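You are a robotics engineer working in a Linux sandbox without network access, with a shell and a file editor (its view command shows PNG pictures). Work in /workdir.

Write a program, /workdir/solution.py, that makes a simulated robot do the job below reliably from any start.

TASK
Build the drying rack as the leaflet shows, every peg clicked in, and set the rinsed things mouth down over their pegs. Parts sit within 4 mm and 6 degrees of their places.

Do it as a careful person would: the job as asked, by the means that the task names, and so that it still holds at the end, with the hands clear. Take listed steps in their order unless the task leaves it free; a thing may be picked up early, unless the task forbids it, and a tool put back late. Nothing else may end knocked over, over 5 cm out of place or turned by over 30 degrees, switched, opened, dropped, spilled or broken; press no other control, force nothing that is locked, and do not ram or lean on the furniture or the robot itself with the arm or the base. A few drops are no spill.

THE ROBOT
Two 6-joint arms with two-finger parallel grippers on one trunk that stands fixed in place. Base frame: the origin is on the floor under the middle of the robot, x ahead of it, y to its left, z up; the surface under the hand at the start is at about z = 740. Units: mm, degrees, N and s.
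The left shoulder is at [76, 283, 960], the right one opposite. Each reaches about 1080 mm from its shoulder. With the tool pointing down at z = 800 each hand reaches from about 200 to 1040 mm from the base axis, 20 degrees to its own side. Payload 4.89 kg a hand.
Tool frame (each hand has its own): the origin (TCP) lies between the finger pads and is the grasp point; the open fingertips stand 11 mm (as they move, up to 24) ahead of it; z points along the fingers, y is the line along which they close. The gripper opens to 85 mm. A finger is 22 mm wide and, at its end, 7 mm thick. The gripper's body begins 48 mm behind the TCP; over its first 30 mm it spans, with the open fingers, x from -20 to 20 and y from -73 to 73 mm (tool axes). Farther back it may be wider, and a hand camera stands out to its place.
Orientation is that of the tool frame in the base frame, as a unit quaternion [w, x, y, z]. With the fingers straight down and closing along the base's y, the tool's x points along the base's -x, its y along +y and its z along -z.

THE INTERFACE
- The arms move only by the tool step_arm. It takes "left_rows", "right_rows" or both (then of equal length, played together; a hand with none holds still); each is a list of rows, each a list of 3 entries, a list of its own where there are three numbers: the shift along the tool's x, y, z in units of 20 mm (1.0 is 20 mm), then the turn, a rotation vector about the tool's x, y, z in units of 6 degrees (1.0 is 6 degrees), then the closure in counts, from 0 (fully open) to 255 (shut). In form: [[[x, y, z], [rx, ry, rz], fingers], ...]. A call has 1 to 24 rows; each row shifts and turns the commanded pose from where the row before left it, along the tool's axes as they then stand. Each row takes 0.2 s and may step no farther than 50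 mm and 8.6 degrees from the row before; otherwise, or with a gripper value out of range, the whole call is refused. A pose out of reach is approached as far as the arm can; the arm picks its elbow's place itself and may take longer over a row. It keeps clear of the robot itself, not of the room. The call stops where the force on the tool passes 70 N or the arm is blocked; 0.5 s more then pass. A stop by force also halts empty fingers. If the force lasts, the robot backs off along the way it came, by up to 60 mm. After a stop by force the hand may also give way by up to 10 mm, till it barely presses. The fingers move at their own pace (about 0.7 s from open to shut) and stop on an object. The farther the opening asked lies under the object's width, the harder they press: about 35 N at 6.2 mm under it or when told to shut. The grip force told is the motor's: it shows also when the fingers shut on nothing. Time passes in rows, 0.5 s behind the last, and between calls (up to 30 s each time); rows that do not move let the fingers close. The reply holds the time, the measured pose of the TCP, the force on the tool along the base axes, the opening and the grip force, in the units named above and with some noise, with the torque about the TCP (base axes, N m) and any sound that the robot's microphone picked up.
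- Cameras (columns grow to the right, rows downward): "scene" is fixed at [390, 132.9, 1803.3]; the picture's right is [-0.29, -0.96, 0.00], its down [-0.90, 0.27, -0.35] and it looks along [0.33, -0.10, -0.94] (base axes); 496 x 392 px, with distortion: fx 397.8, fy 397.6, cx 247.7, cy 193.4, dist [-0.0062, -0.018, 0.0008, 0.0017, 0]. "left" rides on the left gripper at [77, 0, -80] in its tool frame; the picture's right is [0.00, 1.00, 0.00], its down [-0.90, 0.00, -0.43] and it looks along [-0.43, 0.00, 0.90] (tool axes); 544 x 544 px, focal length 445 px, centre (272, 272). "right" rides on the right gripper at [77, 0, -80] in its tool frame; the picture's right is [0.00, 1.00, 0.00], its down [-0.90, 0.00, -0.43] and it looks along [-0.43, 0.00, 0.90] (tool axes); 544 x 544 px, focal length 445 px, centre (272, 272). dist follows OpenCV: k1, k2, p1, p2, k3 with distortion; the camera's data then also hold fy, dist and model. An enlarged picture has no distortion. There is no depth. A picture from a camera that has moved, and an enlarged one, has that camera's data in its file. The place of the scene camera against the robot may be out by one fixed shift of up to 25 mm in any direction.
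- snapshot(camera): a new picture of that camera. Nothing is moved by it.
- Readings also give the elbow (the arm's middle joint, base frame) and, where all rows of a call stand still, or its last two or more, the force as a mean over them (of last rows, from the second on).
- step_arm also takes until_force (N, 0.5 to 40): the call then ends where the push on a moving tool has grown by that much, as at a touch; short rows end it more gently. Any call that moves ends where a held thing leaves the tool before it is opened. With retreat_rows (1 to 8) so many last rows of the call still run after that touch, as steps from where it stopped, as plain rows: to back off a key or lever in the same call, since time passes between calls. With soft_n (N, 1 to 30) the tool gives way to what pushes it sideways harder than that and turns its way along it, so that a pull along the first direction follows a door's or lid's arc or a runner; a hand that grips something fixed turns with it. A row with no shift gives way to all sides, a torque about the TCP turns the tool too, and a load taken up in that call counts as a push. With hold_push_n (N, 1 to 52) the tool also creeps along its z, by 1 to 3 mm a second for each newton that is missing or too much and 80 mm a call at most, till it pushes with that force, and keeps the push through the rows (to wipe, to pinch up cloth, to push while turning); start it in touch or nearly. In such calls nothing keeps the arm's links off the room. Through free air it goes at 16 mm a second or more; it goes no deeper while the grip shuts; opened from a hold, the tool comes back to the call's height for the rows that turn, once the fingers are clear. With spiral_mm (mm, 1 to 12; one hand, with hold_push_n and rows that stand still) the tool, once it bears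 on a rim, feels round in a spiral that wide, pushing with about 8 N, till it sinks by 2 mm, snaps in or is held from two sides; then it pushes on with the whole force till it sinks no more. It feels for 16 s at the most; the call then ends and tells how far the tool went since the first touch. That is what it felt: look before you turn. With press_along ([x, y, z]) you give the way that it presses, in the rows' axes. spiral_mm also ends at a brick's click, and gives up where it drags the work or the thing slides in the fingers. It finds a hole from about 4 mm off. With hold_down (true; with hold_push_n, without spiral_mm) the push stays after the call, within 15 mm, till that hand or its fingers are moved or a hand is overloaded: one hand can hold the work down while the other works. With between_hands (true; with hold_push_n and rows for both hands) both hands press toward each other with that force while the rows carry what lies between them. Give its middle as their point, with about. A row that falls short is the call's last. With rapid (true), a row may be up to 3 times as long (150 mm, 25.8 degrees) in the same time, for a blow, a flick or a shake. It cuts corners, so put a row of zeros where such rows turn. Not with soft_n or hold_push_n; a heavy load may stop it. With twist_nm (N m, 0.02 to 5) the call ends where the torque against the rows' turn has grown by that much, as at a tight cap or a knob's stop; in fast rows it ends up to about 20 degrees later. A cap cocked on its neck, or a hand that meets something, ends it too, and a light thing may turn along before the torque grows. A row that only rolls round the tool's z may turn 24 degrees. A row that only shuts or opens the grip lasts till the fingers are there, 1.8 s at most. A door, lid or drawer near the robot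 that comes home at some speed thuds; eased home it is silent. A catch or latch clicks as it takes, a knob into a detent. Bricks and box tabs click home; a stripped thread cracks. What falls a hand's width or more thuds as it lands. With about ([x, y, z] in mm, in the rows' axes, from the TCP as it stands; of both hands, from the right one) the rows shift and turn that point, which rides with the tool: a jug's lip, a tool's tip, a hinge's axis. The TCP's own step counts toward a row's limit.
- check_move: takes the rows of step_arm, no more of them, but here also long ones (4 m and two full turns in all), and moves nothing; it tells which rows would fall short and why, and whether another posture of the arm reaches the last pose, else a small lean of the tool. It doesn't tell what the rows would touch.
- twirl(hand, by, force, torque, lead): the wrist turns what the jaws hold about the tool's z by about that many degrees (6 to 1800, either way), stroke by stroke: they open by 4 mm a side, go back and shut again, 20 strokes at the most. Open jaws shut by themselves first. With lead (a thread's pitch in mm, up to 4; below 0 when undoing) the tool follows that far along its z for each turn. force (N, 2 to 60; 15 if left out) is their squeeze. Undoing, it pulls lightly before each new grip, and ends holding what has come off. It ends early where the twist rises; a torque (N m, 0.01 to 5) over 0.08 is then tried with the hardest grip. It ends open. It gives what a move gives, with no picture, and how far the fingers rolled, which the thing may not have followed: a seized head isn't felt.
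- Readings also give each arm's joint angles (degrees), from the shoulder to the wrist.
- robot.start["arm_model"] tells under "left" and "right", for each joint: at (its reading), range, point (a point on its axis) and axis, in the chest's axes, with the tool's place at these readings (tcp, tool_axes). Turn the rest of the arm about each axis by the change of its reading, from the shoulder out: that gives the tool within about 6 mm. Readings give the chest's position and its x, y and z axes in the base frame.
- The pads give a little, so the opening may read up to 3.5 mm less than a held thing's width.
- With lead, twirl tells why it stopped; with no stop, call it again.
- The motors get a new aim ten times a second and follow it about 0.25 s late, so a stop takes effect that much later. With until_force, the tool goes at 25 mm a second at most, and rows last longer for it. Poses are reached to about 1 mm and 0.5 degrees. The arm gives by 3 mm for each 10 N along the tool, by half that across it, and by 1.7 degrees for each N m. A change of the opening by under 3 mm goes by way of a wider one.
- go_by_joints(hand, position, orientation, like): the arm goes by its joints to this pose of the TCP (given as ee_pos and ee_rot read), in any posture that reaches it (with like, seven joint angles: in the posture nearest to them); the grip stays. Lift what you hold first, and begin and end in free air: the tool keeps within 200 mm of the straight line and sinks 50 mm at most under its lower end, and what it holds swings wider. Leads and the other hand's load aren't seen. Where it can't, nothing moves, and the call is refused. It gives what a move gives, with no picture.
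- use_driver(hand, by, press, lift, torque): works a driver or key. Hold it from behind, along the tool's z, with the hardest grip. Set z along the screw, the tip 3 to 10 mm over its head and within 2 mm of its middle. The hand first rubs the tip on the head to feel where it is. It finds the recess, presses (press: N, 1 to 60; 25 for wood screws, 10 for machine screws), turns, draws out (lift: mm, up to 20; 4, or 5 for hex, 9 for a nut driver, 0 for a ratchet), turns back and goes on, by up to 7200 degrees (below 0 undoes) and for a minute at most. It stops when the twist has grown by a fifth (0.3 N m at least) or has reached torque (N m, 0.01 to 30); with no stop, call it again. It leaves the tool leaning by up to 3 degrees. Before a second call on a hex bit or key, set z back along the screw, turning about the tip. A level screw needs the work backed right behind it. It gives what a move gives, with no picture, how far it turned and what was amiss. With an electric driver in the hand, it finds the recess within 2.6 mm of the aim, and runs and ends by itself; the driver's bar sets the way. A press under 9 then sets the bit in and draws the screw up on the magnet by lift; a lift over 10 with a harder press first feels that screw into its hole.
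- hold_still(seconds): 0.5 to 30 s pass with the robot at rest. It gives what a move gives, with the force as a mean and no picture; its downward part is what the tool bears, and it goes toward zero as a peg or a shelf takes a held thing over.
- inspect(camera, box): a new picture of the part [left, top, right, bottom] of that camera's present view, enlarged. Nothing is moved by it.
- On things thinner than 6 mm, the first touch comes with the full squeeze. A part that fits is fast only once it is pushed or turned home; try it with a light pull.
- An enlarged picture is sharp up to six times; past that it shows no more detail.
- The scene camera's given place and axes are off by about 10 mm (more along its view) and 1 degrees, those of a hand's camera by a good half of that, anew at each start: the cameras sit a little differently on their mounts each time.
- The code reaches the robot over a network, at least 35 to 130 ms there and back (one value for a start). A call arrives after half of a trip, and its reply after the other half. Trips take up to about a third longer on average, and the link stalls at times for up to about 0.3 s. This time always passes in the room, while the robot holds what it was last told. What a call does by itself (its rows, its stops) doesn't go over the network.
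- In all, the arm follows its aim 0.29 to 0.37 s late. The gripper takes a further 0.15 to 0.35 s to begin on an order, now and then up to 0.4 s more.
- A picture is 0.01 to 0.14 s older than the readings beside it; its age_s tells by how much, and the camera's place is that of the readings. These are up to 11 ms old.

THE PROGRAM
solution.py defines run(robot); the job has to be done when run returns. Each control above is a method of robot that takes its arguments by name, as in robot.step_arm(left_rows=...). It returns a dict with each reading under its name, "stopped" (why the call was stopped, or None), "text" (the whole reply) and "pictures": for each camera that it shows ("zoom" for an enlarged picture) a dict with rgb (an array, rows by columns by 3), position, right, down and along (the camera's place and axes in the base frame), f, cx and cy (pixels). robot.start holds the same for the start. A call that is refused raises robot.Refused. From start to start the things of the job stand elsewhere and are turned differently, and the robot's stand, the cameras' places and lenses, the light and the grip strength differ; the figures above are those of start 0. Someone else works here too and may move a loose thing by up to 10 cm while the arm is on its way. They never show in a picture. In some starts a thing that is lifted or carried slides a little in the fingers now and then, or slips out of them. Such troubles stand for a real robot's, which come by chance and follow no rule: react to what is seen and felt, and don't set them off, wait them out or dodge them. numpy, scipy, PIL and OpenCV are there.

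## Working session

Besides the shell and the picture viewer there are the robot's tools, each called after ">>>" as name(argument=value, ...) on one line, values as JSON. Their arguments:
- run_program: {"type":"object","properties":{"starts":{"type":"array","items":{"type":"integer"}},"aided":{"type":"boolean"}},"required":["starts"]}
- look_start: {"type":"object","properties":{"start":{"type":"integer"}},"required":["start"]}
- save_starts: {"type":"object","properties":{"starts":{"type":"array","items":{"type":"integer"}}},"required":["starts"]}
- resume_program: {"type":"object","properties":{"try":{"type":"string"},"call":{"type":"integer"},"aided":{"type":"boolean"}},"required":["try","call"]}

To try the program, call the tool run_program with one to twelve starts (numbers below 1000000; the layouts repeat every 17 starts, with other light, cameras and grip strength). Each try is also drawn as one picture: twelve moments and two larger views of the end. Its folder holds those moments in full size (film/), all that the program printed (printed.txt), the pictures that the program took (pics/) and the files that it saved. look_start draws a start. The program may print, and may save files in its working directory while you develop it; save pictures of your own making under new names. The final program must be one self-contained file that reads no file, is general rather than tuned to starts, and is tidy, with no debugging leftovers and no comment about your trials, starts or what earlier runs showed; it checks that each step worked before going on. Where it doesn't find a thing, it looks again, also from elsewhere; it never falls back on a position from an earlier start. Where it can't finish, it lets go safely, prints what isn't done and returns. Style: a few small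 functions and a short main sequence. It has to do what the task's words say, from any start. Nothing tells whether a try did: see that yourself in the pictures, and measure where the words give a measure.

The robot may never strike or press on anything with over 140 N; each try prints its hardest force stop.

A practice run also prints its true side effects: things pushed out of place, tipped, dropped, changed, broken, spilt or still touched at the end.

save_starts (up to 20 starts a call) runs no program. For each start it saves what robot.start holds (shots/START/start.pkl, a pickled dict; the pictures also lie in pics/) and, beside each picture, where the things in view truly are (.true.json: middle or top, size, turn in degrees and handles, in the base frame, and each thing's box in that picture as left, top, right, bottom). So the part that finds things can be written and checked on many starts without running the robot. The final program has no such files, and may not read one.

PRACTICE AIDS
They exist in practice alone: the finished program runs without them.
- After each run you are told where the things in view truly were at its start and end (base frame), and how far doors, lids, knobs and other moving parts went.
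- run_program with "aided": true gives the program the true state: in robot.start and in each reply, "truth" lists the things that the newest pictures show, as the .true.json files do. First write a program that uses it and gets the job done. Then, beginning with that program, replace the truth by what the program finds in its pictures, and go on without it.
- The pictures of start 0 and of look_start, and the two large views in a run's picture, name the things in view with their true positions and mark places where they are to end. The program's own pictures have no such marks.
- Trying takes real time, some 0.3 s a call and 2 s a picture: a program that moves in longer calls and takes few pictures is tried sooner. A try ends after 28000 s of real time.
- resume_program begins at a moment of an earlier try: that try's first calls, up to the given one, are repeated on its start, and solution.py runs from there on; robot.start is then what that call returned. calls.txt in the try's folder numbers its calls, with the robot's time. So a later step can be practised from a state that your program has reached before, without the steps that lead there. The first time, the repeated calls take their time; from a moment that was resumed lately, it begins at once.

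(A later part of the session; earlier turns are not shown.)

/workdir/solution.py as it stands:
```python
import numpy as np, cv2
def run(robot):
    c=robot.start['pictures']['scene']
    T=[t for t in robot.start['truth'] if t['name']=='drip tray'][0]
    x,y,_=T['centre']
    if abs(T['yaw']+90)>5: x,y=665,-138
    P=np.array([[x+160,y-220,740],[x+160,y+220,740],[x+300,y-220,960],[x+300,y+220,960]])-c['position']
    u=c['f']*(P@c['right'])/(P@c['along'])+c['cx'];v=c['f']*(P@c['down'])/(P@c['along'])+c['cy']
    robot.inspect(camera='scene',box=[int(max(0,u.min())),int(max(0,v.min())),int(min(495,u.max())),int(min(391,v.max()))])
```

View /workdir/shots/4/pics/000_right.png

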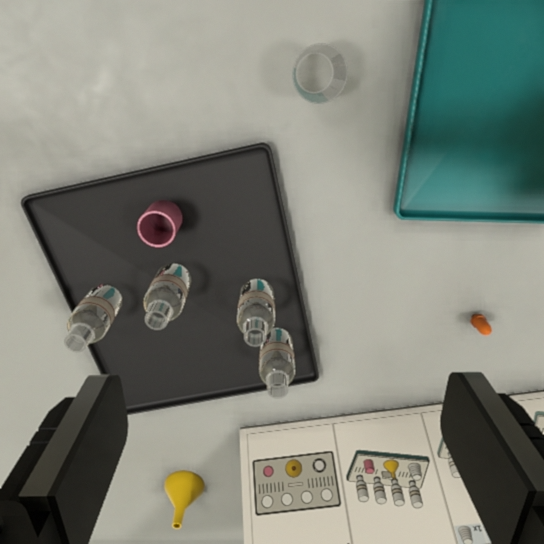

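View /workdir/runs/004_start4/pics/000_scene.png

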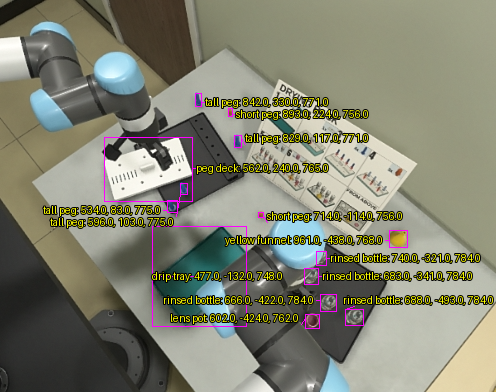

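>>> run_program(starts=[1,4,6,9,11,13,14,16], aided=true)

```text
start 1: the program ran to its end; ended at 0 s after 1 calls; force stops 0; side effects: none; picture: runs/005_start1/film.png
truly, at the start (base frame, mm): drip tray middle [615.0, -88.0, 748.0], turned -90.0 degrees; peg deck middle [502.0, 252.0, 765.0], turned -59.0 degrees; rinsed bottle middle [456.0, -382.0, 780.0], turned -82.0 degrees; rinsed bottle middle [448.0, -100.0, 780.0], turned -17.0 degrees; rinsed bottle middle [461.0, -236.0, 780.0], turned -126.0 degrees; rinsed bottle middle [687.0, -533.0, 780.0], turned 82.0 degrees; measuring cup middle [692.0, -313.0, 765.0], turned 76.0 degrees; yellow funnel middle [640.0, -404.0, 772.0], turned 120.0 degrees; lens pot middle [840.0, -476.0, 758.0], turned 138.0 degrees; tall peg middle [766.0, 320.0, 765.0], turned -79.0 degrees; tall peg middle [813.0, 193.0, 749.0], turned -74.0 degrees; tall peg middle [826.0, 222.0, 771.0], turned 98.0 degrees; tall peg middle [741.0, 141.0, 775.0], turned 169.0 degrees; short peg middle [760.0, 365.0, 756.0], turned -128.0 degrees; short peg middle [806.0, 155.0, 756.0], turned 16.0 degrees; short peg middle [844.0, 155.0, 756.0], turned 40.0 degrees
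truly, at the end (base frame, mm): drip tray middle [615.0, -88.0, 748.0], turned -90.0 degrees; peg deck middle [502.0, 252.0, 765.0], turned -59.0 degrees; rinsed bottle middle [456.0, -382.0, 780.0], turned -82.0 degrees; rinsed bottle middle [448.0, -100.0, 780.0], turned -17.0 degrees; rinsed bottle middle [461.0, -236.0, 780.0], turned -126.0 degrees; rinsed bottle middle [687.0, -533.0, 780.0], turned 82.0 degrees; measuring cup middle [692.0, -313.0, 765.0], turned 76.0 degrees; yellow funnel middle [640.0, -404.0, 772.0], turned 120.0 degrees; lens pot middle [840.0, -476.0, 758.0], turned 138.0 degrees; tall peg middle [766.0, 320.0, 765.0], turned -79.0 degrees; tall peg middle [813.0, 193.0, 749.0], turned -74.0 degrees; tall peg middle [826.0, 222.0, 771.0], turned 98.0 degrees; tall peg middle [741.0, 141.0, 775.0], turned 169.0 degrees; short peg middle [760.0, 365.0, 756.0], turned -128.0 degrees; short peg middle [806.0, 155.0, 756.0], turned 16.0 degrees; short peg middle [844.0, 155.0, 756.0], turned 40.0 degrees

start 4: the program ran to its end; ended at 0 s after 1 calls; force stops 0; side effects: none; picture: runs/005_start4/film.png
truly, at the start (base frame, mm): drip tray middle [477.0, -132.0, 748.0], turned -2.0 degrees; peg deck middle [562.0, 240.0, 765.0], turned 159.0 degrees; rinsed bottle middle [683.0, -341.0, 784.0], turned 52.0 degrees; rinsed bottle middle [740.0, -321.0, 784.0], turned -5.0 degrees; rinsed bottle middle [688.0, -493.0, 784.0], turned 1.0 degrees; rinsed bottle middle [666.0, -422.0, 784.0], turned 92.0 degrees; measuring cup middle [481.0, -290.0, 761.0], turned -74.0 degrees; yellow funnel middle [961.0, -438.0, 768.0], turned 55.0 degrees; lens pot middle [602.0, -424.0, 762.0], turned -98.0 degrees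; tall peg middle [842.0, 330.0, 771.0], turned 23.0 degrees; tall peg middle [596.0, 103.0, 775.0], turned -159.0 degrees; tall peg middle [829.0, 117.0, 771.0], turned -44.0 degrees; tall peg middle [534.0, 83.0, 775.0], turned 129.0 degrees; short peg middle [893.0, 224.0, 756.0], turned -58.0 degrees; short peg middle [710.0, 350.0, 756.0], turned -43.0 degrees; short peg middle [714.0, -114.0, 756.0], turned -150.0 degrees
truly, at the end (base frame, mm): drip tray middle [477.0, -132.0, 748.0], turned -2.0 degrees; peg deck middle [562.0, 240.0, 765.0], turned 159.0 degrees; rinsed bottle middle [683.0, -341.0, 784.0], turned 52.0 degrees; rinsed bottle middle [740.0, -321.0, 784.0], turned -5.0 degrees; rinsed bottle middle [688.0, -493.0, 784.0], turned 1.0 degrees; rinsed bottle middle [666.0, -422.0, 784.0], turned 92.0 degrees; measuring cup middle [481.0, -290.0, 761.0], turned -74.0 degrees; yellow funnel middle [961.0, -438.0, 768.0], turned 55.0 degrees; lens pot middle [602.0, -424.0, 762.0], turned -98.0 degrees; tall peg middle [842.0, 330.0, 771.0], turned 23.0 degrees; tall peg middle [596.0, 103.0, 775.0], turned -159.0 degrees; tall peg middle [829.0, 117.0, 771.0], turned -44.0 degrees; tall peg middle [534.0, 83.0, 775.0], turned 129.0 degrees; short peg middle [893.0, 224.0, 756.0], turned -58.0 degrees; short peg middle [710.0, 350.0, 756.0], turned -43.0 degrees; short peg middle [714.0, -114.0, 756.0], turned -150.0 degrees

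start 6: the program ran to its end; ended at 0 s after 1 calls; force stops 0; side effects: none; picture: runs/005_start6/film.png
truly, at the start (base frame, mm): drip tray middle [615.0, -38.0, 748.0], turned -90.0 degrees; peg deck middle [586.0, 321.0, 764.0], turned -76.0 degrees; rinsed bottle middle [560.0, -409.0, 784.0], turned 172.0 degrees; rinsed bottle middle [817.0, -387.0, 780.0], turned -42.0 degrees; rinsed bottle middle [539.0, -289.0, 784.0], turned -134.0 degrees; rinsed bottle middle [739.0, -303.0, 784.0], turned -148.0 degrees; measuring cup middle [631.0, -305.0, 765.0], turned 117.0 degrees; yellow funnel middle [464.0, -393.0, 768.0], turned 65.0 degrees; lens pot middle [411.0, -277.0, 758.0], turned -55.0 degrees; tall peg middle [797.0, 224.0, 771.0], turned -160.0 degrees; tall peg middle [531.0, 179.0, 753.0], turned 64.0 degrees; tall peg middle [837.0, 276.0, 771.0], turned 112.0 degrees; short peg middle [781.0, 311.0, 756.0], turned -65.0 degrees; short peg middle [461.0, 67.0, 756.0], turned 62.0 degrees; job tray middle [628.0, 265.0, 749.0], turned -100.0 degrees; job tray middle [635.0, -313.0, 746.0], turned -78.0 degrees
truly, at the end (base frame, mm): drip tray middle [615.0, -38.0, 748.0], turned -90.0 degrees; peg deck middle [586.0, 321.0, 764.0], turned -76.0 degrees; rinsed bottle middle [560.0, -409.0, 784.0], turned 172.0 degrees; rinsed bottle middle [817.0, -387.0, 780.0], turned -42.0 degrees; rinsed bottle middle [539.0, -289.0, 784.0], turned -134.0 degrees; rinsed bottle middle [739.0, -303.0, 784.0], turned -148.0 degrees; measuring cup middle [631.0, -305.0, 765.0], turned 117.0 degrees; yellow funnel middle [464.0, -393.0, 768.0], turned 65.0 degrees; lens pot middle [411.0, -277.0, 758.0], turned -55.0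 degrees; tall peg middle [797.0, 224.0, 771.0], turned -160.0 degrees; tall peg middle [531.0, 179.0, 753.0], turned 64.0 degrees; tall peg middle [837.0, 276.0, 771.0], turned 112.0 degrees; short peg middle [781.0, 311.0, 756.0], turned -65.0 degrees; short peg middle [461.0, 67.0, 756.0], turned 62.0 degrees; job tray middle [628.0, 265.0, 749.0], turned -100.0 degrees; job tray middle [635.0, -313.0, 746.0], turned -78.0 degrees

start 9: the program ran to its end; ended at 0 s after 1 calls; force stops 0; side effects: none; picture: runs/005_start9/film.png
truly, at the start (base frame, mm): drip tray middle [665.0, -38.0, 748.0], turned -90.0 degrees; peg deck middle [569.0, 295.0, 765.0], turned -27.0 degrees; rinsed bottle middle [446.0, -299.0, 780.0], turned 168.0 degrees; rinsed bottle middle [722.0, -269.0, 784.0], turned 5.0 degrees; rinsed bottle middle [645.0, -345.0, 784.0], turned -172.0 degrees; rinsed bottle middle [892.0, -351.0, 780.0], turned 174.0 degrees; measuring cup middle [677.0, -497.0, 761.0], turned -56.0 degrees; yellow funnel middle [491.0, -218.0, 768.0], turned 168.0 degrees; lens pot middle [451.0, -35.0, 758.0], turned -42.0 degrees; tall peg middle [789.0, 231.0, 764.0], turned -103.0 degrees; tall peg middle [874.0, 343.0, 771.0], turned 129.0 degrees; tall peg middle [497.0, 36.0, 771.0], turned 63.0 degrees; tall peg middle [556.0, 26.0, 771.0], turned 122.0 degrees; short peg middle [783.0, 370.0, 751.0], turned 175.0 degrees; short peg middle [769.0, -85.0, 756.0], turned 37.0 degrees; job tray middle [685.0, -313.0, 746.0], turned -78.0 degrees
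truly, at the end (base frame, mm): drip tray middle [665.0, -38.0, 748.0], turned -90.0 degrees; peg deck middle [569.0, 295.0, 765.0], turned -27.0 degrees; rinsed bottle middle [446.0, -299.0, 780.0], turned 168.0 degrees; rinsed bottle middle [722.0, -269.0, 784.0], turned 5.0 degrees; rinsed bottle middle [645.0, -345.0, 784.0], turned -172.0 degrees; rinsed bottle middle [892.0, -351.0, 780.0], turned 174.0 degrees; measuring cup middle [677.0, -497.0, 761.0], turned -56.0 degrees; yellow funnel middle [491.0, -218.0, 768.0], turned 168.0 degrees; lens pot middle [451.0, -35.0, 758.0], turned -42.0 degrees; tall peg middle [789.0, 231.0, 764.0], turned -103.0 degrees; tall peg middle [874.0, 343.0, 771.0], turned 129.0 degrees; tall peg middle [497.0, 36.0, 771.0], turned 63.0 degrees; tall peg middle [556.0, 26.0, 771.0], turned 122.0 degrees; short peg middle [783.0, 370.0, 751.0], turned 175.0 degrees; short peg middle [769.0, -85.0, 756.0], turned 37.0 degrees; job tray middle [685.0, -313.0, 746.0], turned -78.0 degrees

start 11: the program ran to its end; ended at 0 s after 1 calls; force stops 0; side effects: none; picture: runs/005_start11/film.png
truly, at the start (base frame, mm): drip tray middle [715.0, -38.0, 748.0], turned -90.0 degrees; peg deck middle [674.0, 322.0, 767.0], turned 93.0 degrees; rinsed bottle middle [590.0, -106.0, 780.0], turned -19.0 degrees; rinsed bottle middle [971.0, -351.0, 780.0], turned -131.0 degrees; rinsed bottle middle [787.0, -519.0, 780.0], turned -23.0 degrees; rinsed bottle middle [496.0, -453.0, 780.0], turned 133.0 degrees; measuring cup middle [561.0, -264.0, 761.0], turned 15.0 degrees; yellow funnel middle [582.0, 2.0, 768.0], turned -147.0 degrees; lens pot middle [846.0, -331.0, 762.0], turned -59.0 degrees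; tall peg middle [946.0, 216.0, 771.0], turned -60.0 degrees; tall peg middle [837.0, 447.0, 749.0], turned 174.0 degrees; tall peg middle [914.0, 274.0, 749.0], turned 73.0 degrees; tall peg middle [828.0, -120.0, 771.0], turned 125.0 degrees; short peg middle [947.0, 313.0, 756.0], turned 1.0 degrees; short peg middle [891.0, 213.0, 756.0], turned -162.0 degrees; short peg middle [910.0, 400.0, 756.0], turned -154.0 degrees
truly, at the end (base frame, mm): drip tray middle [715.0, -38.0, 748.0], turned -90.0 degrees; peg deck middle [674.0, 322.0, 767.0], turned 93.0 degrees; rinsed bottle middle [590.0, -106.0, 780.0], turned -19.0 degrees; rinsed bottle middle [971.0, -351.0, 780.0], turned -131.0 degrees; rinsed bottle middle [787.0, -519.0, 780.0], turned -23.0 degrees; rinsed bottle middle [496.0, -453.0, 780.0], turned 133.0 degrees; measuring cup middle [561.0, -264.0, 761.0], turned 15.0 degrees; yellow funnel middle [582.0, 2.0, 768.0], turned -147.0 degrees; lens pot middle [846.0, -331.0, 762.0], turned -59.0 degrees; tall peg middle [946.0, 216.0, 771.0], turned -60.0 degrees; tall peg middle [837.0, 447.0, 749.0], turned 174.0 degrees; tall peg middle [914.0, 274.0, 749.0], turned 73.0 degrees; tall peg middle [828.0, -120.0, 771.0], turned 125.0 degrees; short peg middle [947.0, 313.0, 756.0], turned 1.0 degrees; short peg middle [891.0, 213.0, 756.0], turned -162.0 degrees; short peg middle [910.0, 400.0, 756.0], turned -154.0 degrees

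start 13: the program ran to its end; ended at 0 s after 1 calls; force stops 0; side effects: none; picture: runs/005_start13/film.png
truly, at the start (base frame, mm): drip tray middle [615.0, 12.0, 748.0], turned -90.0 degrees; peg deck middle [503.0, 337.0, 765.0], turned -14.0 degrees; rinsed bottle middle [395.0, -133.0, 780.0], turned 16.0 degrees; rinsed bottle middle [730.0, -470.0, 780.0], turned 177.0 degrees; rinsed bottle middle [517.0, -115.0, 757.0], turned 9.0 degrees; rinsed bottle middle [467.0, -302.0, 780.0], turned -14.0 degrees; measuring cup middle [640.0, -253.0, 765.0], turned -106.0 degrees; yellow funnel middle [840.0, -247.0, 768.0], turned -89.0 degrees; lens pot middle [727.0, -262.0, 762.0], turned -61.0 degrees; tall peg middle [826.0, 301.0, 771.0], turned -79.0 degrees; tall peg middle [750.0, 506.0, 771.0], turned 58.0 degrees; tall peg middle [814.0, 440.0, 771.0], turned -37.0 degrees; tall peg middle [738.0, 330.0, 764.0], turned -102.0 degrees; short peg middle [791.0, 275.0, 747.0], turned -97.0 degrees; short peg middle [508.0, 124.0, 756.0], turned -146.0 degrees; short peg middle [839.0, 369.0, 756.0], turned -180.0 degrees
truly, at the end (base frame, mm): drip tray middle [615.0, 12.0, 748.0], turned -90.0 degrees; peg deck middle [503.0, 337.0, 765.0], turned -14.0 degrees; rinsed bottle middle [395.0, -133.0, 780.0], turned 16.0 degrees; rinsed bottle middle [730.0, -470.0, 780.0], turned 177.0 degrees; rinsed bottle middle [517.0, -115.0, 757.0], turned 9.0 degrees; rinsed bottle middle [467.0, -302.0, 780.0], turned -14.0 degrees; measuring cup middle [640.0, -253.0, 765.0], turned -106.0 degrees; yellow funnel middle [840.0, -247.0, 768.0], turned -89.0 degrees; lens pot middle [727.0, -262.0, 762.0], turned -61.0 degrees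; tall peg middle [826.0, 301.0, 771.0], turned -79.0 degrees; tall peg middle [750.0, 506.0, 771.0], turned 58.0 degrees; tall peg middle [814.0, 440.0, 771.0], turned -37.0 degrees; tall peg middle [738.0, 330.0, 764.0], turned -102.0 degrees; short peg middle [791.0, 275.0, 747.0], turned -97.0 degrees; short peg middle [508.0, 124.0, 756.0], turned -146.0 degrees; short peg middle [839.0, 369.0, 756.0], turned -180.0 degrees

start 14: the program ran to its end; ended at 0 s after 1 calls; force stops 0; side effects: none; picture: runs/005_start14/film.png
truly, at the start (base frame, mm): drip tray middle [568.0, -151.0, 748.0], turned 11.0 degrees; peg deck middle [642.0, 177.0, 763.0], turned -103.0 degrees; rinsed bottle middle [604.0, -395.0, 784.0], turned -95.0 degrees; rinsed bottle middle [728.0, -398.0, 784.0], turned -171.0 degrees; rinsed bottle middle [919.0, -392.0, 780.0], turned -12.0 degrees; rinsed bottle middle [470.0, -441.0, 780.0], turned 164.0 degrees; measuring cup middle [685.0, -318.0, 765.0], turned 17.0 degrees; yellow funnel middle [675.0, -593.0, 768.0], turned -20.0 degrees; lens pot middle [377.0, -181.0, 758.0], turned -3.0 degrees; tall peg middle [697.0, 5.0, 771.0], turned -172.0 degrees; tall peg middle [818.0, 313.0, 771.0], turned 135.0 degrees; tall peg middle [851.0, 120.0, 749.0], turned 108.0 degrees; tall peg middle [883.0, 149.0, 771.0], turned 102.0 degrees; short peg middle [872.0, 261.0, 747.0], turned 76.0 degrees; short peg middle [824.0, 234.0, 760.0], turned 128.0 degrees; short peg middle [852.0, 93.0, 747.0], turned 164.0 degrees
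truly, at the end (base frame, mm): drip tray middle [568.0, -151.0, 748.0], turned 11.0 degrees; peg deck middle [642.0, 177.0, 763.0], turned -103.0 degrees; rinsed bottle middle [604.0, -395.0, 784.0], turned -95.0 degrees; rinsed bottle middle [728.0, -398.0, 784.0], turned -171.0 degrees; rinsed bottle middle [919.0, -392.0, 780.0], turned -12.0 degrees; rinsed bottle middle [470.0, -441.0, 780.0], turned 164.0 degrees; measuring cup middle [685.0, -318.0, 765.0], turned 17.0 degrees; yellow funnel middle [675.0, -593.0, 768.0], turned -20.0 degrees; lens pot middle [377.0, -181.0, 758.0], turned -3.0 degrees; tall peg middle [697.0, 5.0, 771.0], turned -172.0 degrees; tall peg middle [818.0, 313.0, 771.0], turned 135.0 degrees; tall peg middle [851.0, 120.0, 749.0], turned 108.0 degrees; tall peg middle [883.0, 149.0, 771.0], turned 102.0 degrees; short peg middle [872.0, 261.0, 747.0], turned 76.0 degrees; short peg middle [824.0, 234.0, 760.0], turned 128.0 degrees; short peg middle [852.0, 93.0, 747.0], turned 164.0 degrees

start 16: the program ran to its end; ended at 0 s after 1 calls; force stops 0; side effects: none; picture: runs/005_start16/film.png
truly, at the start (base frame, mm): drip tray middle [615.0, -88.0, 748.0], turned -90.0 degrees; peg deck middle [602.0, 291.0, 765.0], turned 59.0 degrees; rinsed bottle middle [816.0, -372.0, 780.0], turned -74.0 degrees; rinsed bottle middle [558.0, -424.0, 784.0], turned -59.0 degrees; rinsed bottle middle [427.0, -284.0, 780.0], turned 161.0 degrees; measuring cup middle [452.0, -47.0, 761.0], turned -135.0 degrees; yellow funnel middle [629.0, -431.0, 772.0], turned 104.0 degrees; lens pot middle [461.0, -154.0, 758.0], turned 79.0 degrees; tall peg middle [746.0, 389.0, 771.0], turned -81.0 degrees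; tall peg middle [792.0, 211.0, 771.0], turned -52.0 degrees; tall peg middle [454.0, 46.0, 771.0], turned -167.0 degrees; tall peg middle [721.0, 6.0, 771.0], turned 24.0 degrees; short peg middle [738.0, 124.0, 760.0], turned -6.0 degrees; short peg middle [524.0, 137.0, 760.0], turned 148.0 degrees; short peg middle [832.0, 270.0, 747.0], turned -90.0 degrees; job tray middle [636.0, 217.0, 749.0], turned -102.0 degrees
truly, at the end (base frame, mm): drip tray middle [615.0, -88.0, 748.0], turned -90.0 degrees; peg deck middle [602.0, 291.0, 765.0], turned 59.0 degrees; rinsed bottle middle [816.0, -372.0, 780.0], turned -74.0 degrees; rinsed bottle middle [558.0, -424.0, 784.0], turned -59.0 degrees; rinsed bottle middle [427.0, -284.0, 780.0], turned 161.0 degrees; measuring cup middle [452.0, -47.0, 761.0], turned -135.0 degrees; yellow funnel middle [629.0, -431.0, 772.0], turned 104.0 degrees; lens pot middle [461.0, -154.0, 758.0], turned 79.0 degrees; tall peg middle [746.0, 389.0, 771.0], turned -81.0 degrees; tall peg middle [792.0, 211.0, 771.0], turned -52.0 degrees; tall peg middle [454.0, 46.0, 771.0], turned -167.0 degrees; tall peg middle [721.0, 6.0, 771.0], turned 24.0 degrees; short peg middle [738.0, 124.0, 760.0], turned -6.0 degrees; short peg middle [524.0, 137.0, 760.0], turned 148.0 degrees; short peg middle [832.0, 270.0, 747.0], turned -90.0 degrees; job tray middle [636.0, 217.0, 749.0], turned -102.0 degrees
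```

```bash
cd /workdir; python3 -c "
import cv2,numpy as np
c=np.zeros((3*392,3*496,3),np.uint8)
for i,s in enumerate([1, 4, 6, 9, 11, 13, 14, 16]):
    im=cv2.imread(f'runs/005_start{s}/pics/001_zoom.png')[:392,:496]
    c[(i//3)*392:(i//3)*392+im.shape[0],(i%3)*496:(i%3)*496+im.shape[1]]=im
cv2.imwrite('v/a.png',c)"
```

```text
(no output)
```

View /workdir/v/a.png

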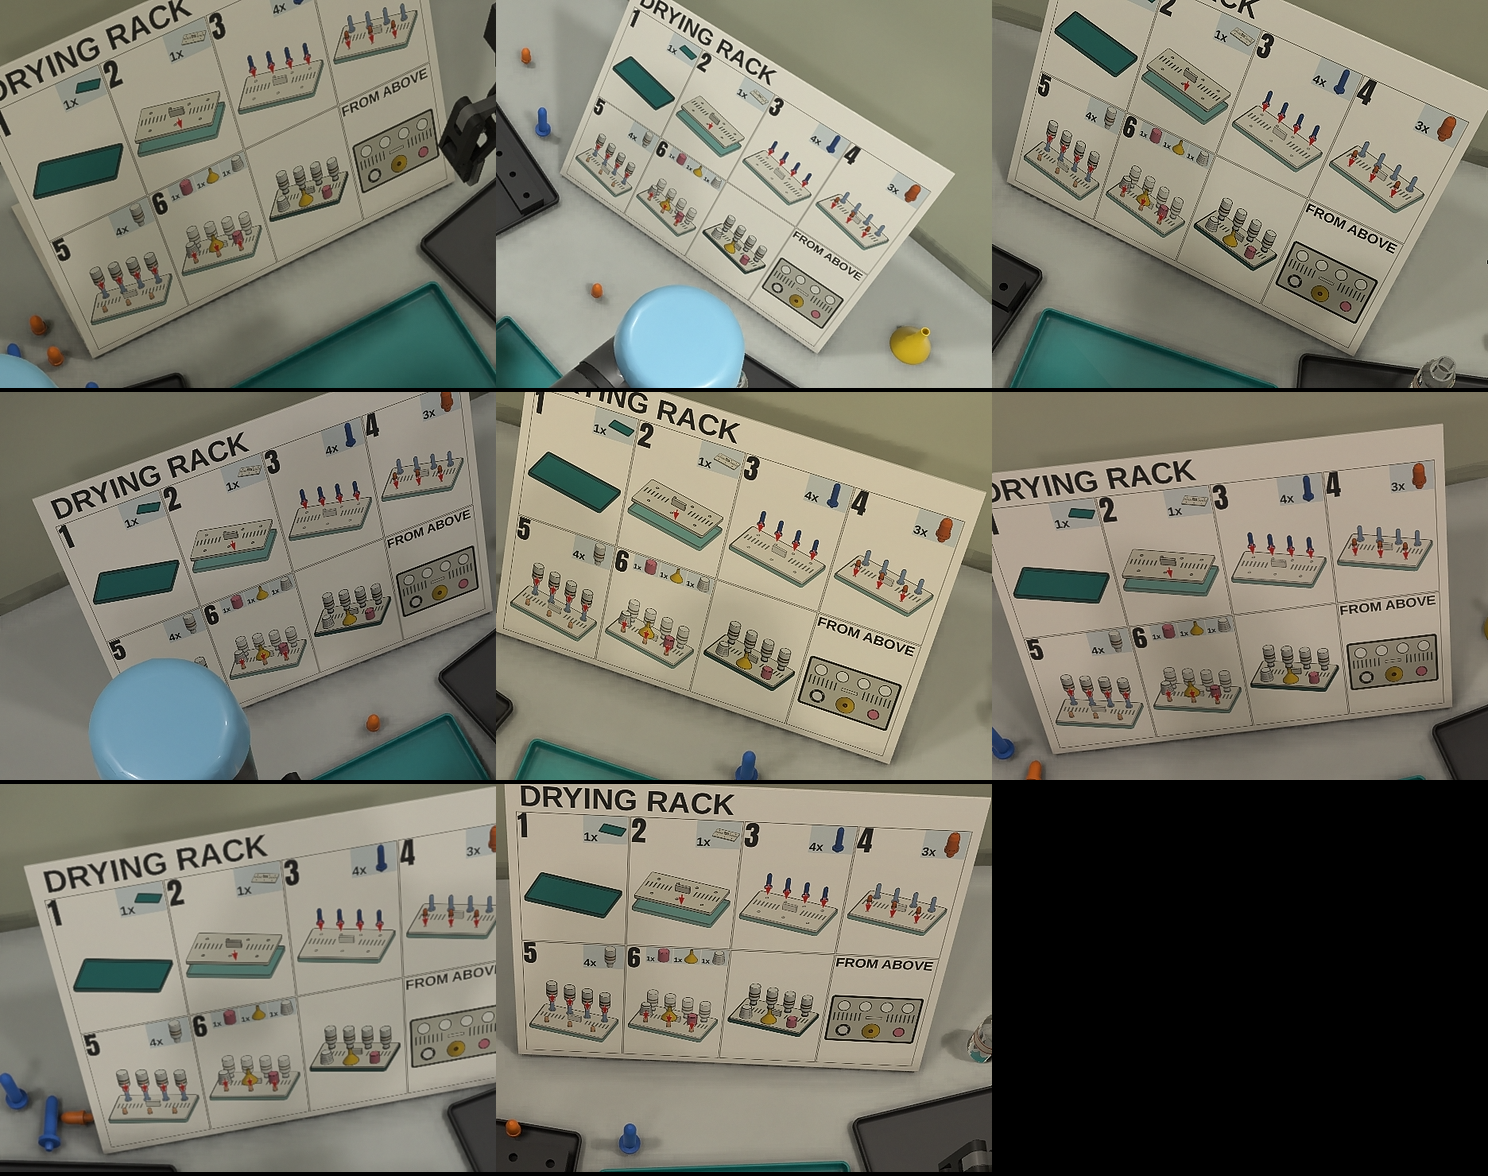

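```bash
cd /workdir; mkdir -p dev; cat > dev/base.py <<'E'
import numpy as np, cv2, pickle, time
from scipy.spatial.transform import Rotation as Ro
np.set_printoptions(precision=2,suppress=True,linewidth=160)
DOWN=np.diag([-1.,1,-1])
def rot(axis,deg):
    a=np.asarray(axis,float); return Ro.from_rotvec(a/np.linalg.norm(a)*np.radians(deg)).as_matrix()
def tool(yaw=0,tilt=0):
    # tilt>0: fingers point forward (camera on the upper side)
    return rot([0,0,1],yaw)@rot([0,1,0],-tilt)@DOWN
class Bot:
    def __init__(s,robot):
        s.r=robot; s.last=robot.start; s.grip={'left':0,'right':0}
    def pose(s,h):
        w,x,y,z=s.last[h+'_ee_rot']; return np.array(s.last[h+'_ee_pos'],float),Ro.from_quat([x,y,z,w]).as_matrix()
    def rows(s,h,p,R,step=40,turn=7,start=None,n=None):
        p0,R0=start or s.pose(h)
        R=R0 if R is None else R
        rv=Ro.from_matrix(R0.T@R).as_rotvec()
        n=n or int(max(1,np.ceil(np.linalg.norm(p-p0)/step),np.ceil(np.degrees(np.linalg.norm(rv))/turn)))
        out=[]
        for i in range(n):
            Ri=R0@Ro.from_rotvec(rv*i/n).as_matrix()
            out.append([list(map(float,Ri.T@(p-p0)/n/20)),list(map(float,np.degrees(rv)/n/6)),s.grip[h]])
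        return out
    def step(s,h,rows,**kw):
        for i in range(0,len(rows),24):
            s.last=s.r.step_arm(**{h+'_rows':rows[i:i+24]},**kw)
            if s.last['stopped']: print('STOP',s.last['stopped']); break
        return s.last
    def move(s,h,p,R=None,step=40,turn=7,**kw):
        p=np.array(p,float)
        s.step(h,s.rows(h,p,R,step,turn),**kw)
        e=s.pose(h)[0]-p
        if np.linalg.norm(e)>2 and not kw: print('off',h,p,e,s.last[h+'_joint angles'])
        return s.last
    def fingers(s,h,c,n=1):
        s.grip[h]=int(c); return s.step(h,[[[0,0,0],[0,0,0],int(c)]]*n)
    def snap(s,c): return s.r.snapshot(camera=c)['pictures'][c]
    def zoom(s,c,P,mm,ref=None):
        p,R=s.pose(c); pos=p+R@[77,0,-80]; d=R.T@(np.array(P)-pos)
        z=d@[-.43,0,.903]; u=272+445*d[1]/z; v=272+445*(d@[-.903,0,-.43])/z; k=max(445*mm/z,45)
        return s.r.inspect(camera=c,box=[int(max(0,u-k)),int(max(0,v-k)),int(min(544,u+k)),int(min(544,v+k))])['pictures']['zoom']
    def things(s,name=None):
        return [t for t in s.last['truth'] if name is None or t['name']==name]
    def show(s,h,tag=''):
        l=s.last
        print(tag,'t',l['t'],'p',l[h+'_ee_pos'],'F',l[h+'_ft_force'],l.get(h+'_mean force',''),'M',l[h+'_moment'],'gap',l[h+'_finger_gap'],l[h+'_finger_force'],'q',l[h+'_joint angles'],'|',l['stopped'],[x for x in l['text'].split('\n') if not x.startswith(('left_','right_','chest','t:','left joints','right joints'))])
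    def aim(s,h,target,dist,yaw,elev):
        "hand camera looks at target from dist; elev = angle below the horizon"
        R=tool(yaw,90-elev-25.46)
        p=np.array(target)-R@np.array([-.43,0,.903])*dist-R@[77,0,-80]
        return s.move(h,p,R)
E
cat > dev/e1.py <<'E'
def run(robot):
    b=Bot(robot)
    b.move('left',[560,347,1040],None)
    b.aim('right',[483,-270,780],260,45,60)
    b.aim('right',[483,-270,780],230,45,25); b.show('right')
    b.zoom('right',[483,-270,780],50)
    b.aim('right',[495,12,780],300,45,60)
    b.aim('right',[495,12,760],230,45,25); b.show('right')
    b.zoom('right',[495,12,760],30)
    b.aim('right',[694,-283,762],300,0,60)
    b.aim('right',[694,-283,762],330,-10,25); b.show('right')
    b.zoom('right',[694,-283,762],30)
    b.zoom('right',[696,-399,772],40)
    b.snap('right')
    b.move('right',[600,-250,1000],DOWN)
    b.aim('left',[850,380,760],260,0,60)
    b.aim('left',[850,380,760],260,0,25); b.show('left')
    b.snap('left')
    b.zoom('left',[841,439,771],40)
    b.zoom('left',[850,300,756],25)
    b.aim('left',[615,349,765],330,0,60)
    b.aim('left',[615,349,765],330,-30,25); b.show('left')
    b.snap('left')
    b.zoom('left',[615,349,765],60)
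    b.aim('left',[615,349,765],330,-30,90); b.show('left')
    b.snap('left')
    b.zoom('left',[615,349,765],70)
E
cat dev/base.py dev/e1.py > solution.py
```

```text
(no output)
```

>>> run_program(starts=[0], aided=true)

```text
start 0: the program ran to its end; ended at 27 s after 25 calls; force stops 0; side effects: none; picture: runs/006_start0/film.png
truly, at the start (base frame, mm): drip tray middle [665.0, -38.0, 748.0], turned -90.0 degrees; peg deck middle [615.0, 349.0, 765.0], turned -58.0 degrees; rinsed bottle middle [445.0, -407.0, 780.0], turned -134.0 degrees; rinsed bottle middle [878.0, -382.0, 780.0], turned -49.0 degrees; rinsed bottle middle [483.0, -270.0, 780.0], turned 140.0 degrees; rinsed bottle middle [798.0, -321.0, 784.0], turned 43.0 degrees; measuring cup middle [495.0, 12.0, 761.0], turned -170.0 degrees; yellow funnel middle [696.0, -399.0, 772.0], turned 33.0 degrees; lens pot middle [694.0, -283.0, 762.0], turned -43.0 degrees; tall peg middle [841.0, 439.0, 771.0], turned 168.0 degrees; tall peg middle [684.0, 143.0, 775.0], turned -65.0 degrees; tall peg middle [646.0, 116.0, 771.0], turned -172.0 degrees; tall peg middle [773.0, -146.0, 771.0], turned 44.0 degrees; short peg middle [850.0, 300.0, 756.0], turned -59.0 degrees; short peg middle [890.0, 357.0, 756.0], turned 41.0 degrees; short peg middle [817.0, 381.0, 768.0], turned 80.0 degrees
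truly, at the end (base frame, mm): drip tray middle [665.0, -38.0, 748.0], turned -90.0 degrees; peg deck middle [615.0, 349.0, 765.0], turned -58.0 degrees; rinsed bottle middle [445.0, -407.0, 780.0], turned -134.0 degrees; rinsed bottle middle [878.0, -382.0, 780.0], turned -49.0 degrees; rinsed bottle middle [483.0, -270.0, 780.0], turned 140.0 degrees; rinsed bottle middle [798.0, -321.0, 784.0], turned 43.0 degrees; measuring cup middle [495.0, 12.0, 761.0], turned -170.0 degrees; yellow funnel middle [696.0, -399.0, 772.0], turned 33.0 degrees; lens pot middle [694.0, -283.0, 762.0], turned -43.0 degrees; tall peg middle [684.0, 143.0, 775.0], turned -65.0 degrees; tall peg middle [646.0, 116.0, 771.0], turned -172.0 degrees; tall peg middle [773.0, -146.0, 771.0], turned 44.0 degrees; short peg middle [850.0, 300.0, 756.0], turned -59.0 degrees; short peg middle [817.0, 381.0, 768.0], turned 80.0 degrees; job tray middle [686.0, 267.0, 749.0], turned -102.0 degrees; job tray middle [685.0, -313.0, 746.0], turned -78.0 degrees
off right [ 449.81 -303.19  931.54] [-1.41  1.29 -0.64] [-4.6, -8.6, 0.0, 131.5, 125.8, 86.4, -49.5]
off right [ 413.58 -339.42  864.53] [4.82 0.92 5.87] [-36.4, -15.0, 0.0, 159.1, 150.2, 53.5, -79.6]
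 t 5.3 p [418.4, -338.5, 870.4] F [-0.7, -0.8, 0.3]  M [0.03, 0.01, 0.02] gap 85.2 0.1 q [-36.4, -15.0, 0.0, 159.1, 150.2, 53.5, -79.6] | None ["right hand out of reach, approached as far as the arm can: row 5 (row 5: the arm would meet the robot's body; short by 6.0 mm and 3.0 degrees)"]
off right [447.66 -35.34 966.18] [-0.16  1.14 -2.48] [30.4, 8.8, 0.0, 108.9, 121.8, 89.5, -14.4]
off right [425.58 -57.42 844.53] [-0.28  0.22  2.57] [22.9, 22.4, 0.0, 143.8, 203.8, 76.1, -17.2]
 t 9.4 p [425.3, -57.2, 847.1] F [0.3, 0.1, 0.7]  M [0.01, 0.0, 0.05] gap 85.2 0.1 q [22.9, 22.4, 0.0, 143.8, 203.8, 76.1, -17.2] | None []
off right [ 508.04 -250.21  888.79] [-0.34  0.61 -2.39] [11.6, 13.5, 0.0, 143.9, 195.2, 103.6, 16.9]
 t 13.8 p [507.7, -249.6, 886.4] F [0.2, 0.2, 0.5]  M [0.03, 0.01, 0.02] gap 85.2 0.1 q [11.6, 13.5, 0.0, 143.9, 195.2, 103.6, 16.9] | None []
off left [724.63 380.   857.21] [ 0.17 -2.1   0.29] [-10.5, 31.6, 0.0, 118.7, 189.4, 83.2, -8.1]
 t 19.8 p [724.8, 377.9, 857.5] F [-0.3, -0.9, -0.3]  M [-0.03, 0.02, -0.02] gap 85.4 0.1 q [-10.5, 31.6, 0.0, 118.7, 189.4, 83.2, -8.1] | None []
off left [451.47 443.41 891.79] [0.13 1.09 2.31] [-50.2, -13.8, 0.0, 154.6, 148.2, 51.4, -77.8]
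 t 24.0 p [451.6, 444.5, 894.1] F [0.8, -0.3, -0.6]  M [-0.01, -0.03, 0.02] gap 85.4 0.0 q [-50.2, -13.8, 0.0, 154.6, 148.2, 51.4, -77.8] | None []
 t 26.8 p [646.6, 330.8, 990.2] F [-0.3, 0.7, -0.1]  M [-0.02, -0.03, 0.0] gap 85.4 0.0 q [0.7, 28.7, 0.0, 74.0, 80.0, 102.5, -26.5] | None []
```

```bash
cd /workdir; cat > dev/mont.py <<'E'
import sys,cv2,numpy as np,glob
def mont(files,cols=3,size=500,out='/workdir/v/a.png',label=True):
    rows=(len(files)+cols-1)//cols
    c=np.zeros((rows*size,cols*size,3),np.uint8)
    for i,f in enumerate(files):
        im=cv2.imread(f) if isinstance(f,str) else f
        k=size/max(im.shape[:2]); im=cv2.resize(im,(int(im.shape[1]*k),int(im.shape[0]*k)),interpolation=cv2.INTER_AREA if k<1 else cv2.INTER_CUBIC)
        if label and isinstance(f,str): cv2.putText(im,f.split('/')[-1][:-4],(3,14),0,0.5,(0,255,255),1)
        c[(i//cols)*size:(i//cols)*size+im.shape[0],(i%cols)*size:(i%cols)*size+im.shape[1]]=im
    cv2.imwrite(out,c)
if __name__=='__main__':
    mont(sys.argv[3:],int(sys.argv[1]),int(sys.argv[2]))
E
ls runs/006_start0/pics/*.png | tr '\n' ' ' | sed 's#runs/006_start0/pics/##g'; python3 dev/mont.py 3 500 $(ls runs/006_start0/pics/*.png | tail -n +4)
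```

```text
000_left.png 000_right.png 000_scene.png 005_zoom.png 008_zoom.png 012_zoom.png 013_zoom.png 014_right.png 019_left.png 020_zoom.png 021_zoom.png 025_left.png 026_zoom.png 028_left.png 029_zoom.png 
```

View /workdir/v/a.png

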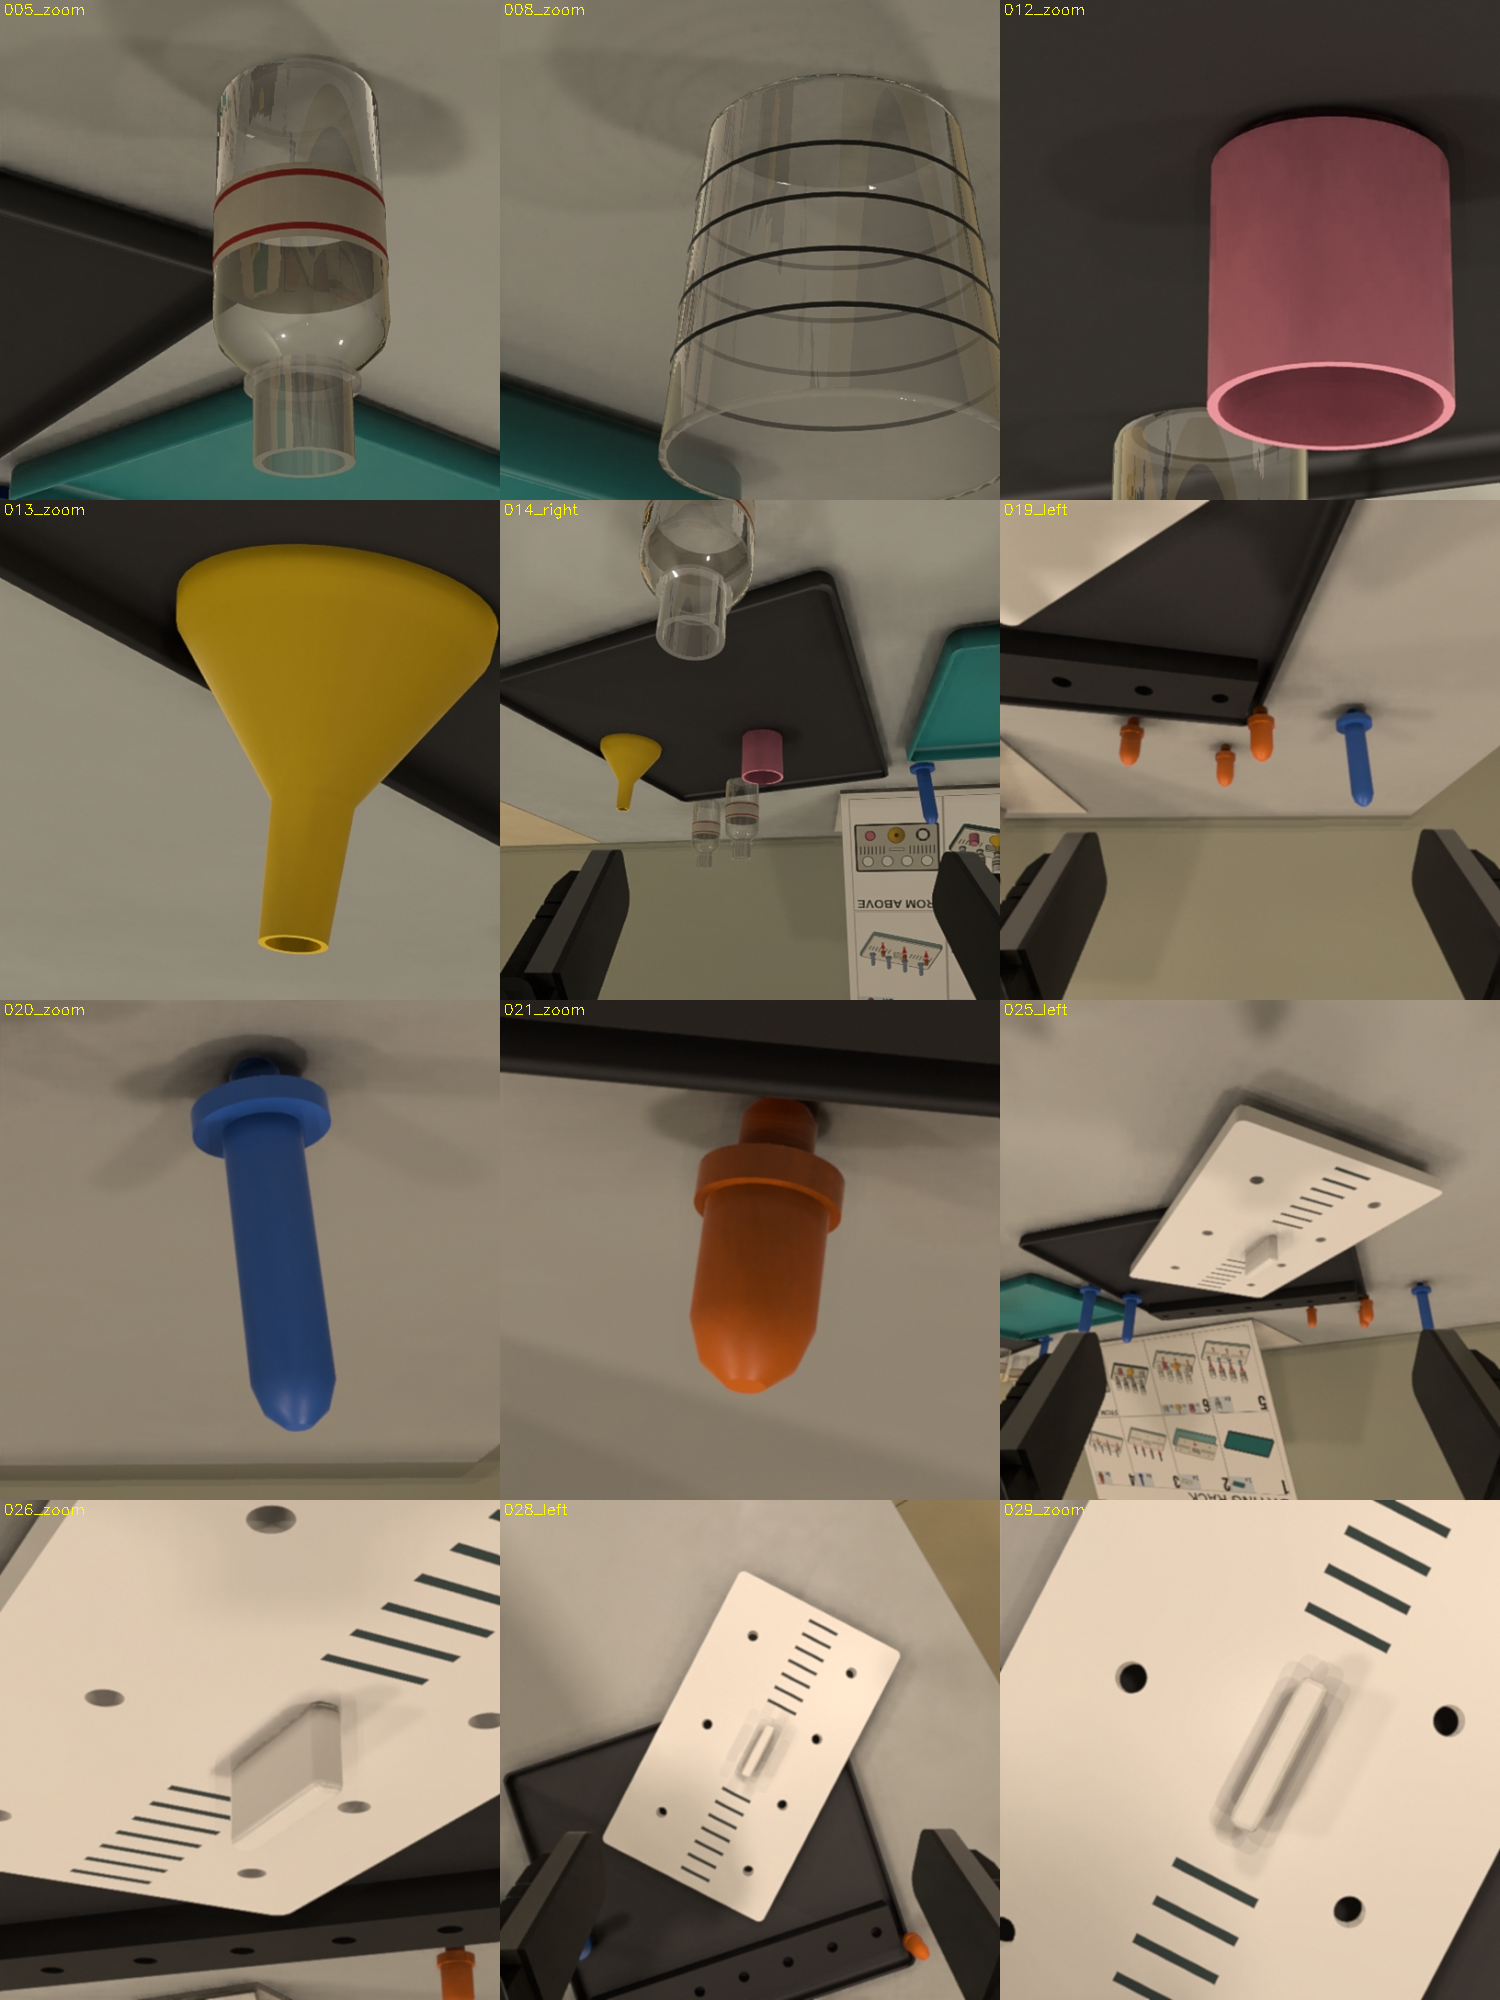

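```bash
cd /workdir; cat > dev/meas.py <<'E'
import json,cv2,numpy as np,sys
from scipy.optimize import least_squares
sys.path.insert(0,'dev'); from mont import mont
np.set_printoptions(precision=2,suppress=True)
def load(f):
    c=json.load(open(f+'.json')); c={k:np.array(v) for k,v in c.items()}; c['im']=cv2.imread(f+'.png'); return c
def proj(c,P):
    d=P-c['position']; z=d@c['along']; return np.stack([c['f']*(d@c['right'])/z+c['cx'],c['f']*(d@c['down'])/z+c['cy']],-1)
def ray(c,u,v): 
    d=c['along']+c['right']*(u-c['cx'])/c['f']+c['down']*(v-c['cy'])/c['f']; return d/np.linalg.norm(d)
th=np.linspace(0,2*np.pi,100)
def ring(b,r,z): return np.array(b)+np.stack([r*np.cos(th),r*np.sin(th),z+0*th],1)
if __name__=='__main__':
    D='runs/006_start0/pics/'
    out=[]
    for f,b,prof,anchor in [
     ('005_zoom',[483,-270,740],[(14,0),(17,3),(17,25),(17,27),(17,39),(17,41),(17,54),(10.5,64),(9,66),(9,79.5),(7.3,79.5)],((0,79.5),(304,462))),
     ('008_zoom',[495,12,740],[(16,0),(17,9),(17.8,17),(18.6,25),(19.5,33),(20.5,42)],None),
     ('012_zoom',[694,-283,744],[(16,0),(16,36),(14.6,36)],((0,36),(331,406))),
     ('013_zoom',[696,-399,744],[(25.5,0),(25.5,4),(6,34),(5,56)],((0,56),(293,444))),
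     ('020_zoom',[841,439,740],[(4,0),(4,9),(11,9),(11,13),(6,13),(6,54),(4.5,59),(1.5,62)],((0,62),(297,425))),
     ('021_zoom',[850,300,740],[(4,0),(4,9),(7.5,9),(7.5,12),(6,12),(6,25),(4.5,29),(1.5,32)],((0,32),(249,387)))]:
        c=load(D+f); k=750/544; im=cv2.resize(c['im'],None,fx=k,fy=k,interpolation=cv2.INTER_CUBIC)
        sh=np.zeros(2)
        if anchor: sh=np.array(anchor[1])*544/500-proj(c,np.array(b)+[0,0,anchor[0][1]]); print(f,sh,sh/c['f']*np.linalg.norm(c['position']-b))
        else: sh=np.array([340*544/500-proj(c,np.array(b)+[0,0,20.])[0],0])
        for r,z in prof:
            for q in (proj(c,ring(b,r,z))+sh)*k: cv2.circle(im,(int(q[0]*8),int(q[1]*8)),5,(0,255,0),-1,cv2.LINE_AA,3)
        out.append(im)
    mont(out,3,600)
E
python3 dev/meas.py
```

```text
005_zoom [52.74 24.31] [10.58  4.88]
012_zoom [89.87 27.45] [11.26  3.44]
013_zoom [78.35 20.88] [12.49  3.33]
020_zoom [ 29.92 -12.67] [ 4.77 -2.02]
021_zoom [25.61 -3.07] [ 2.67 -0.32]
```

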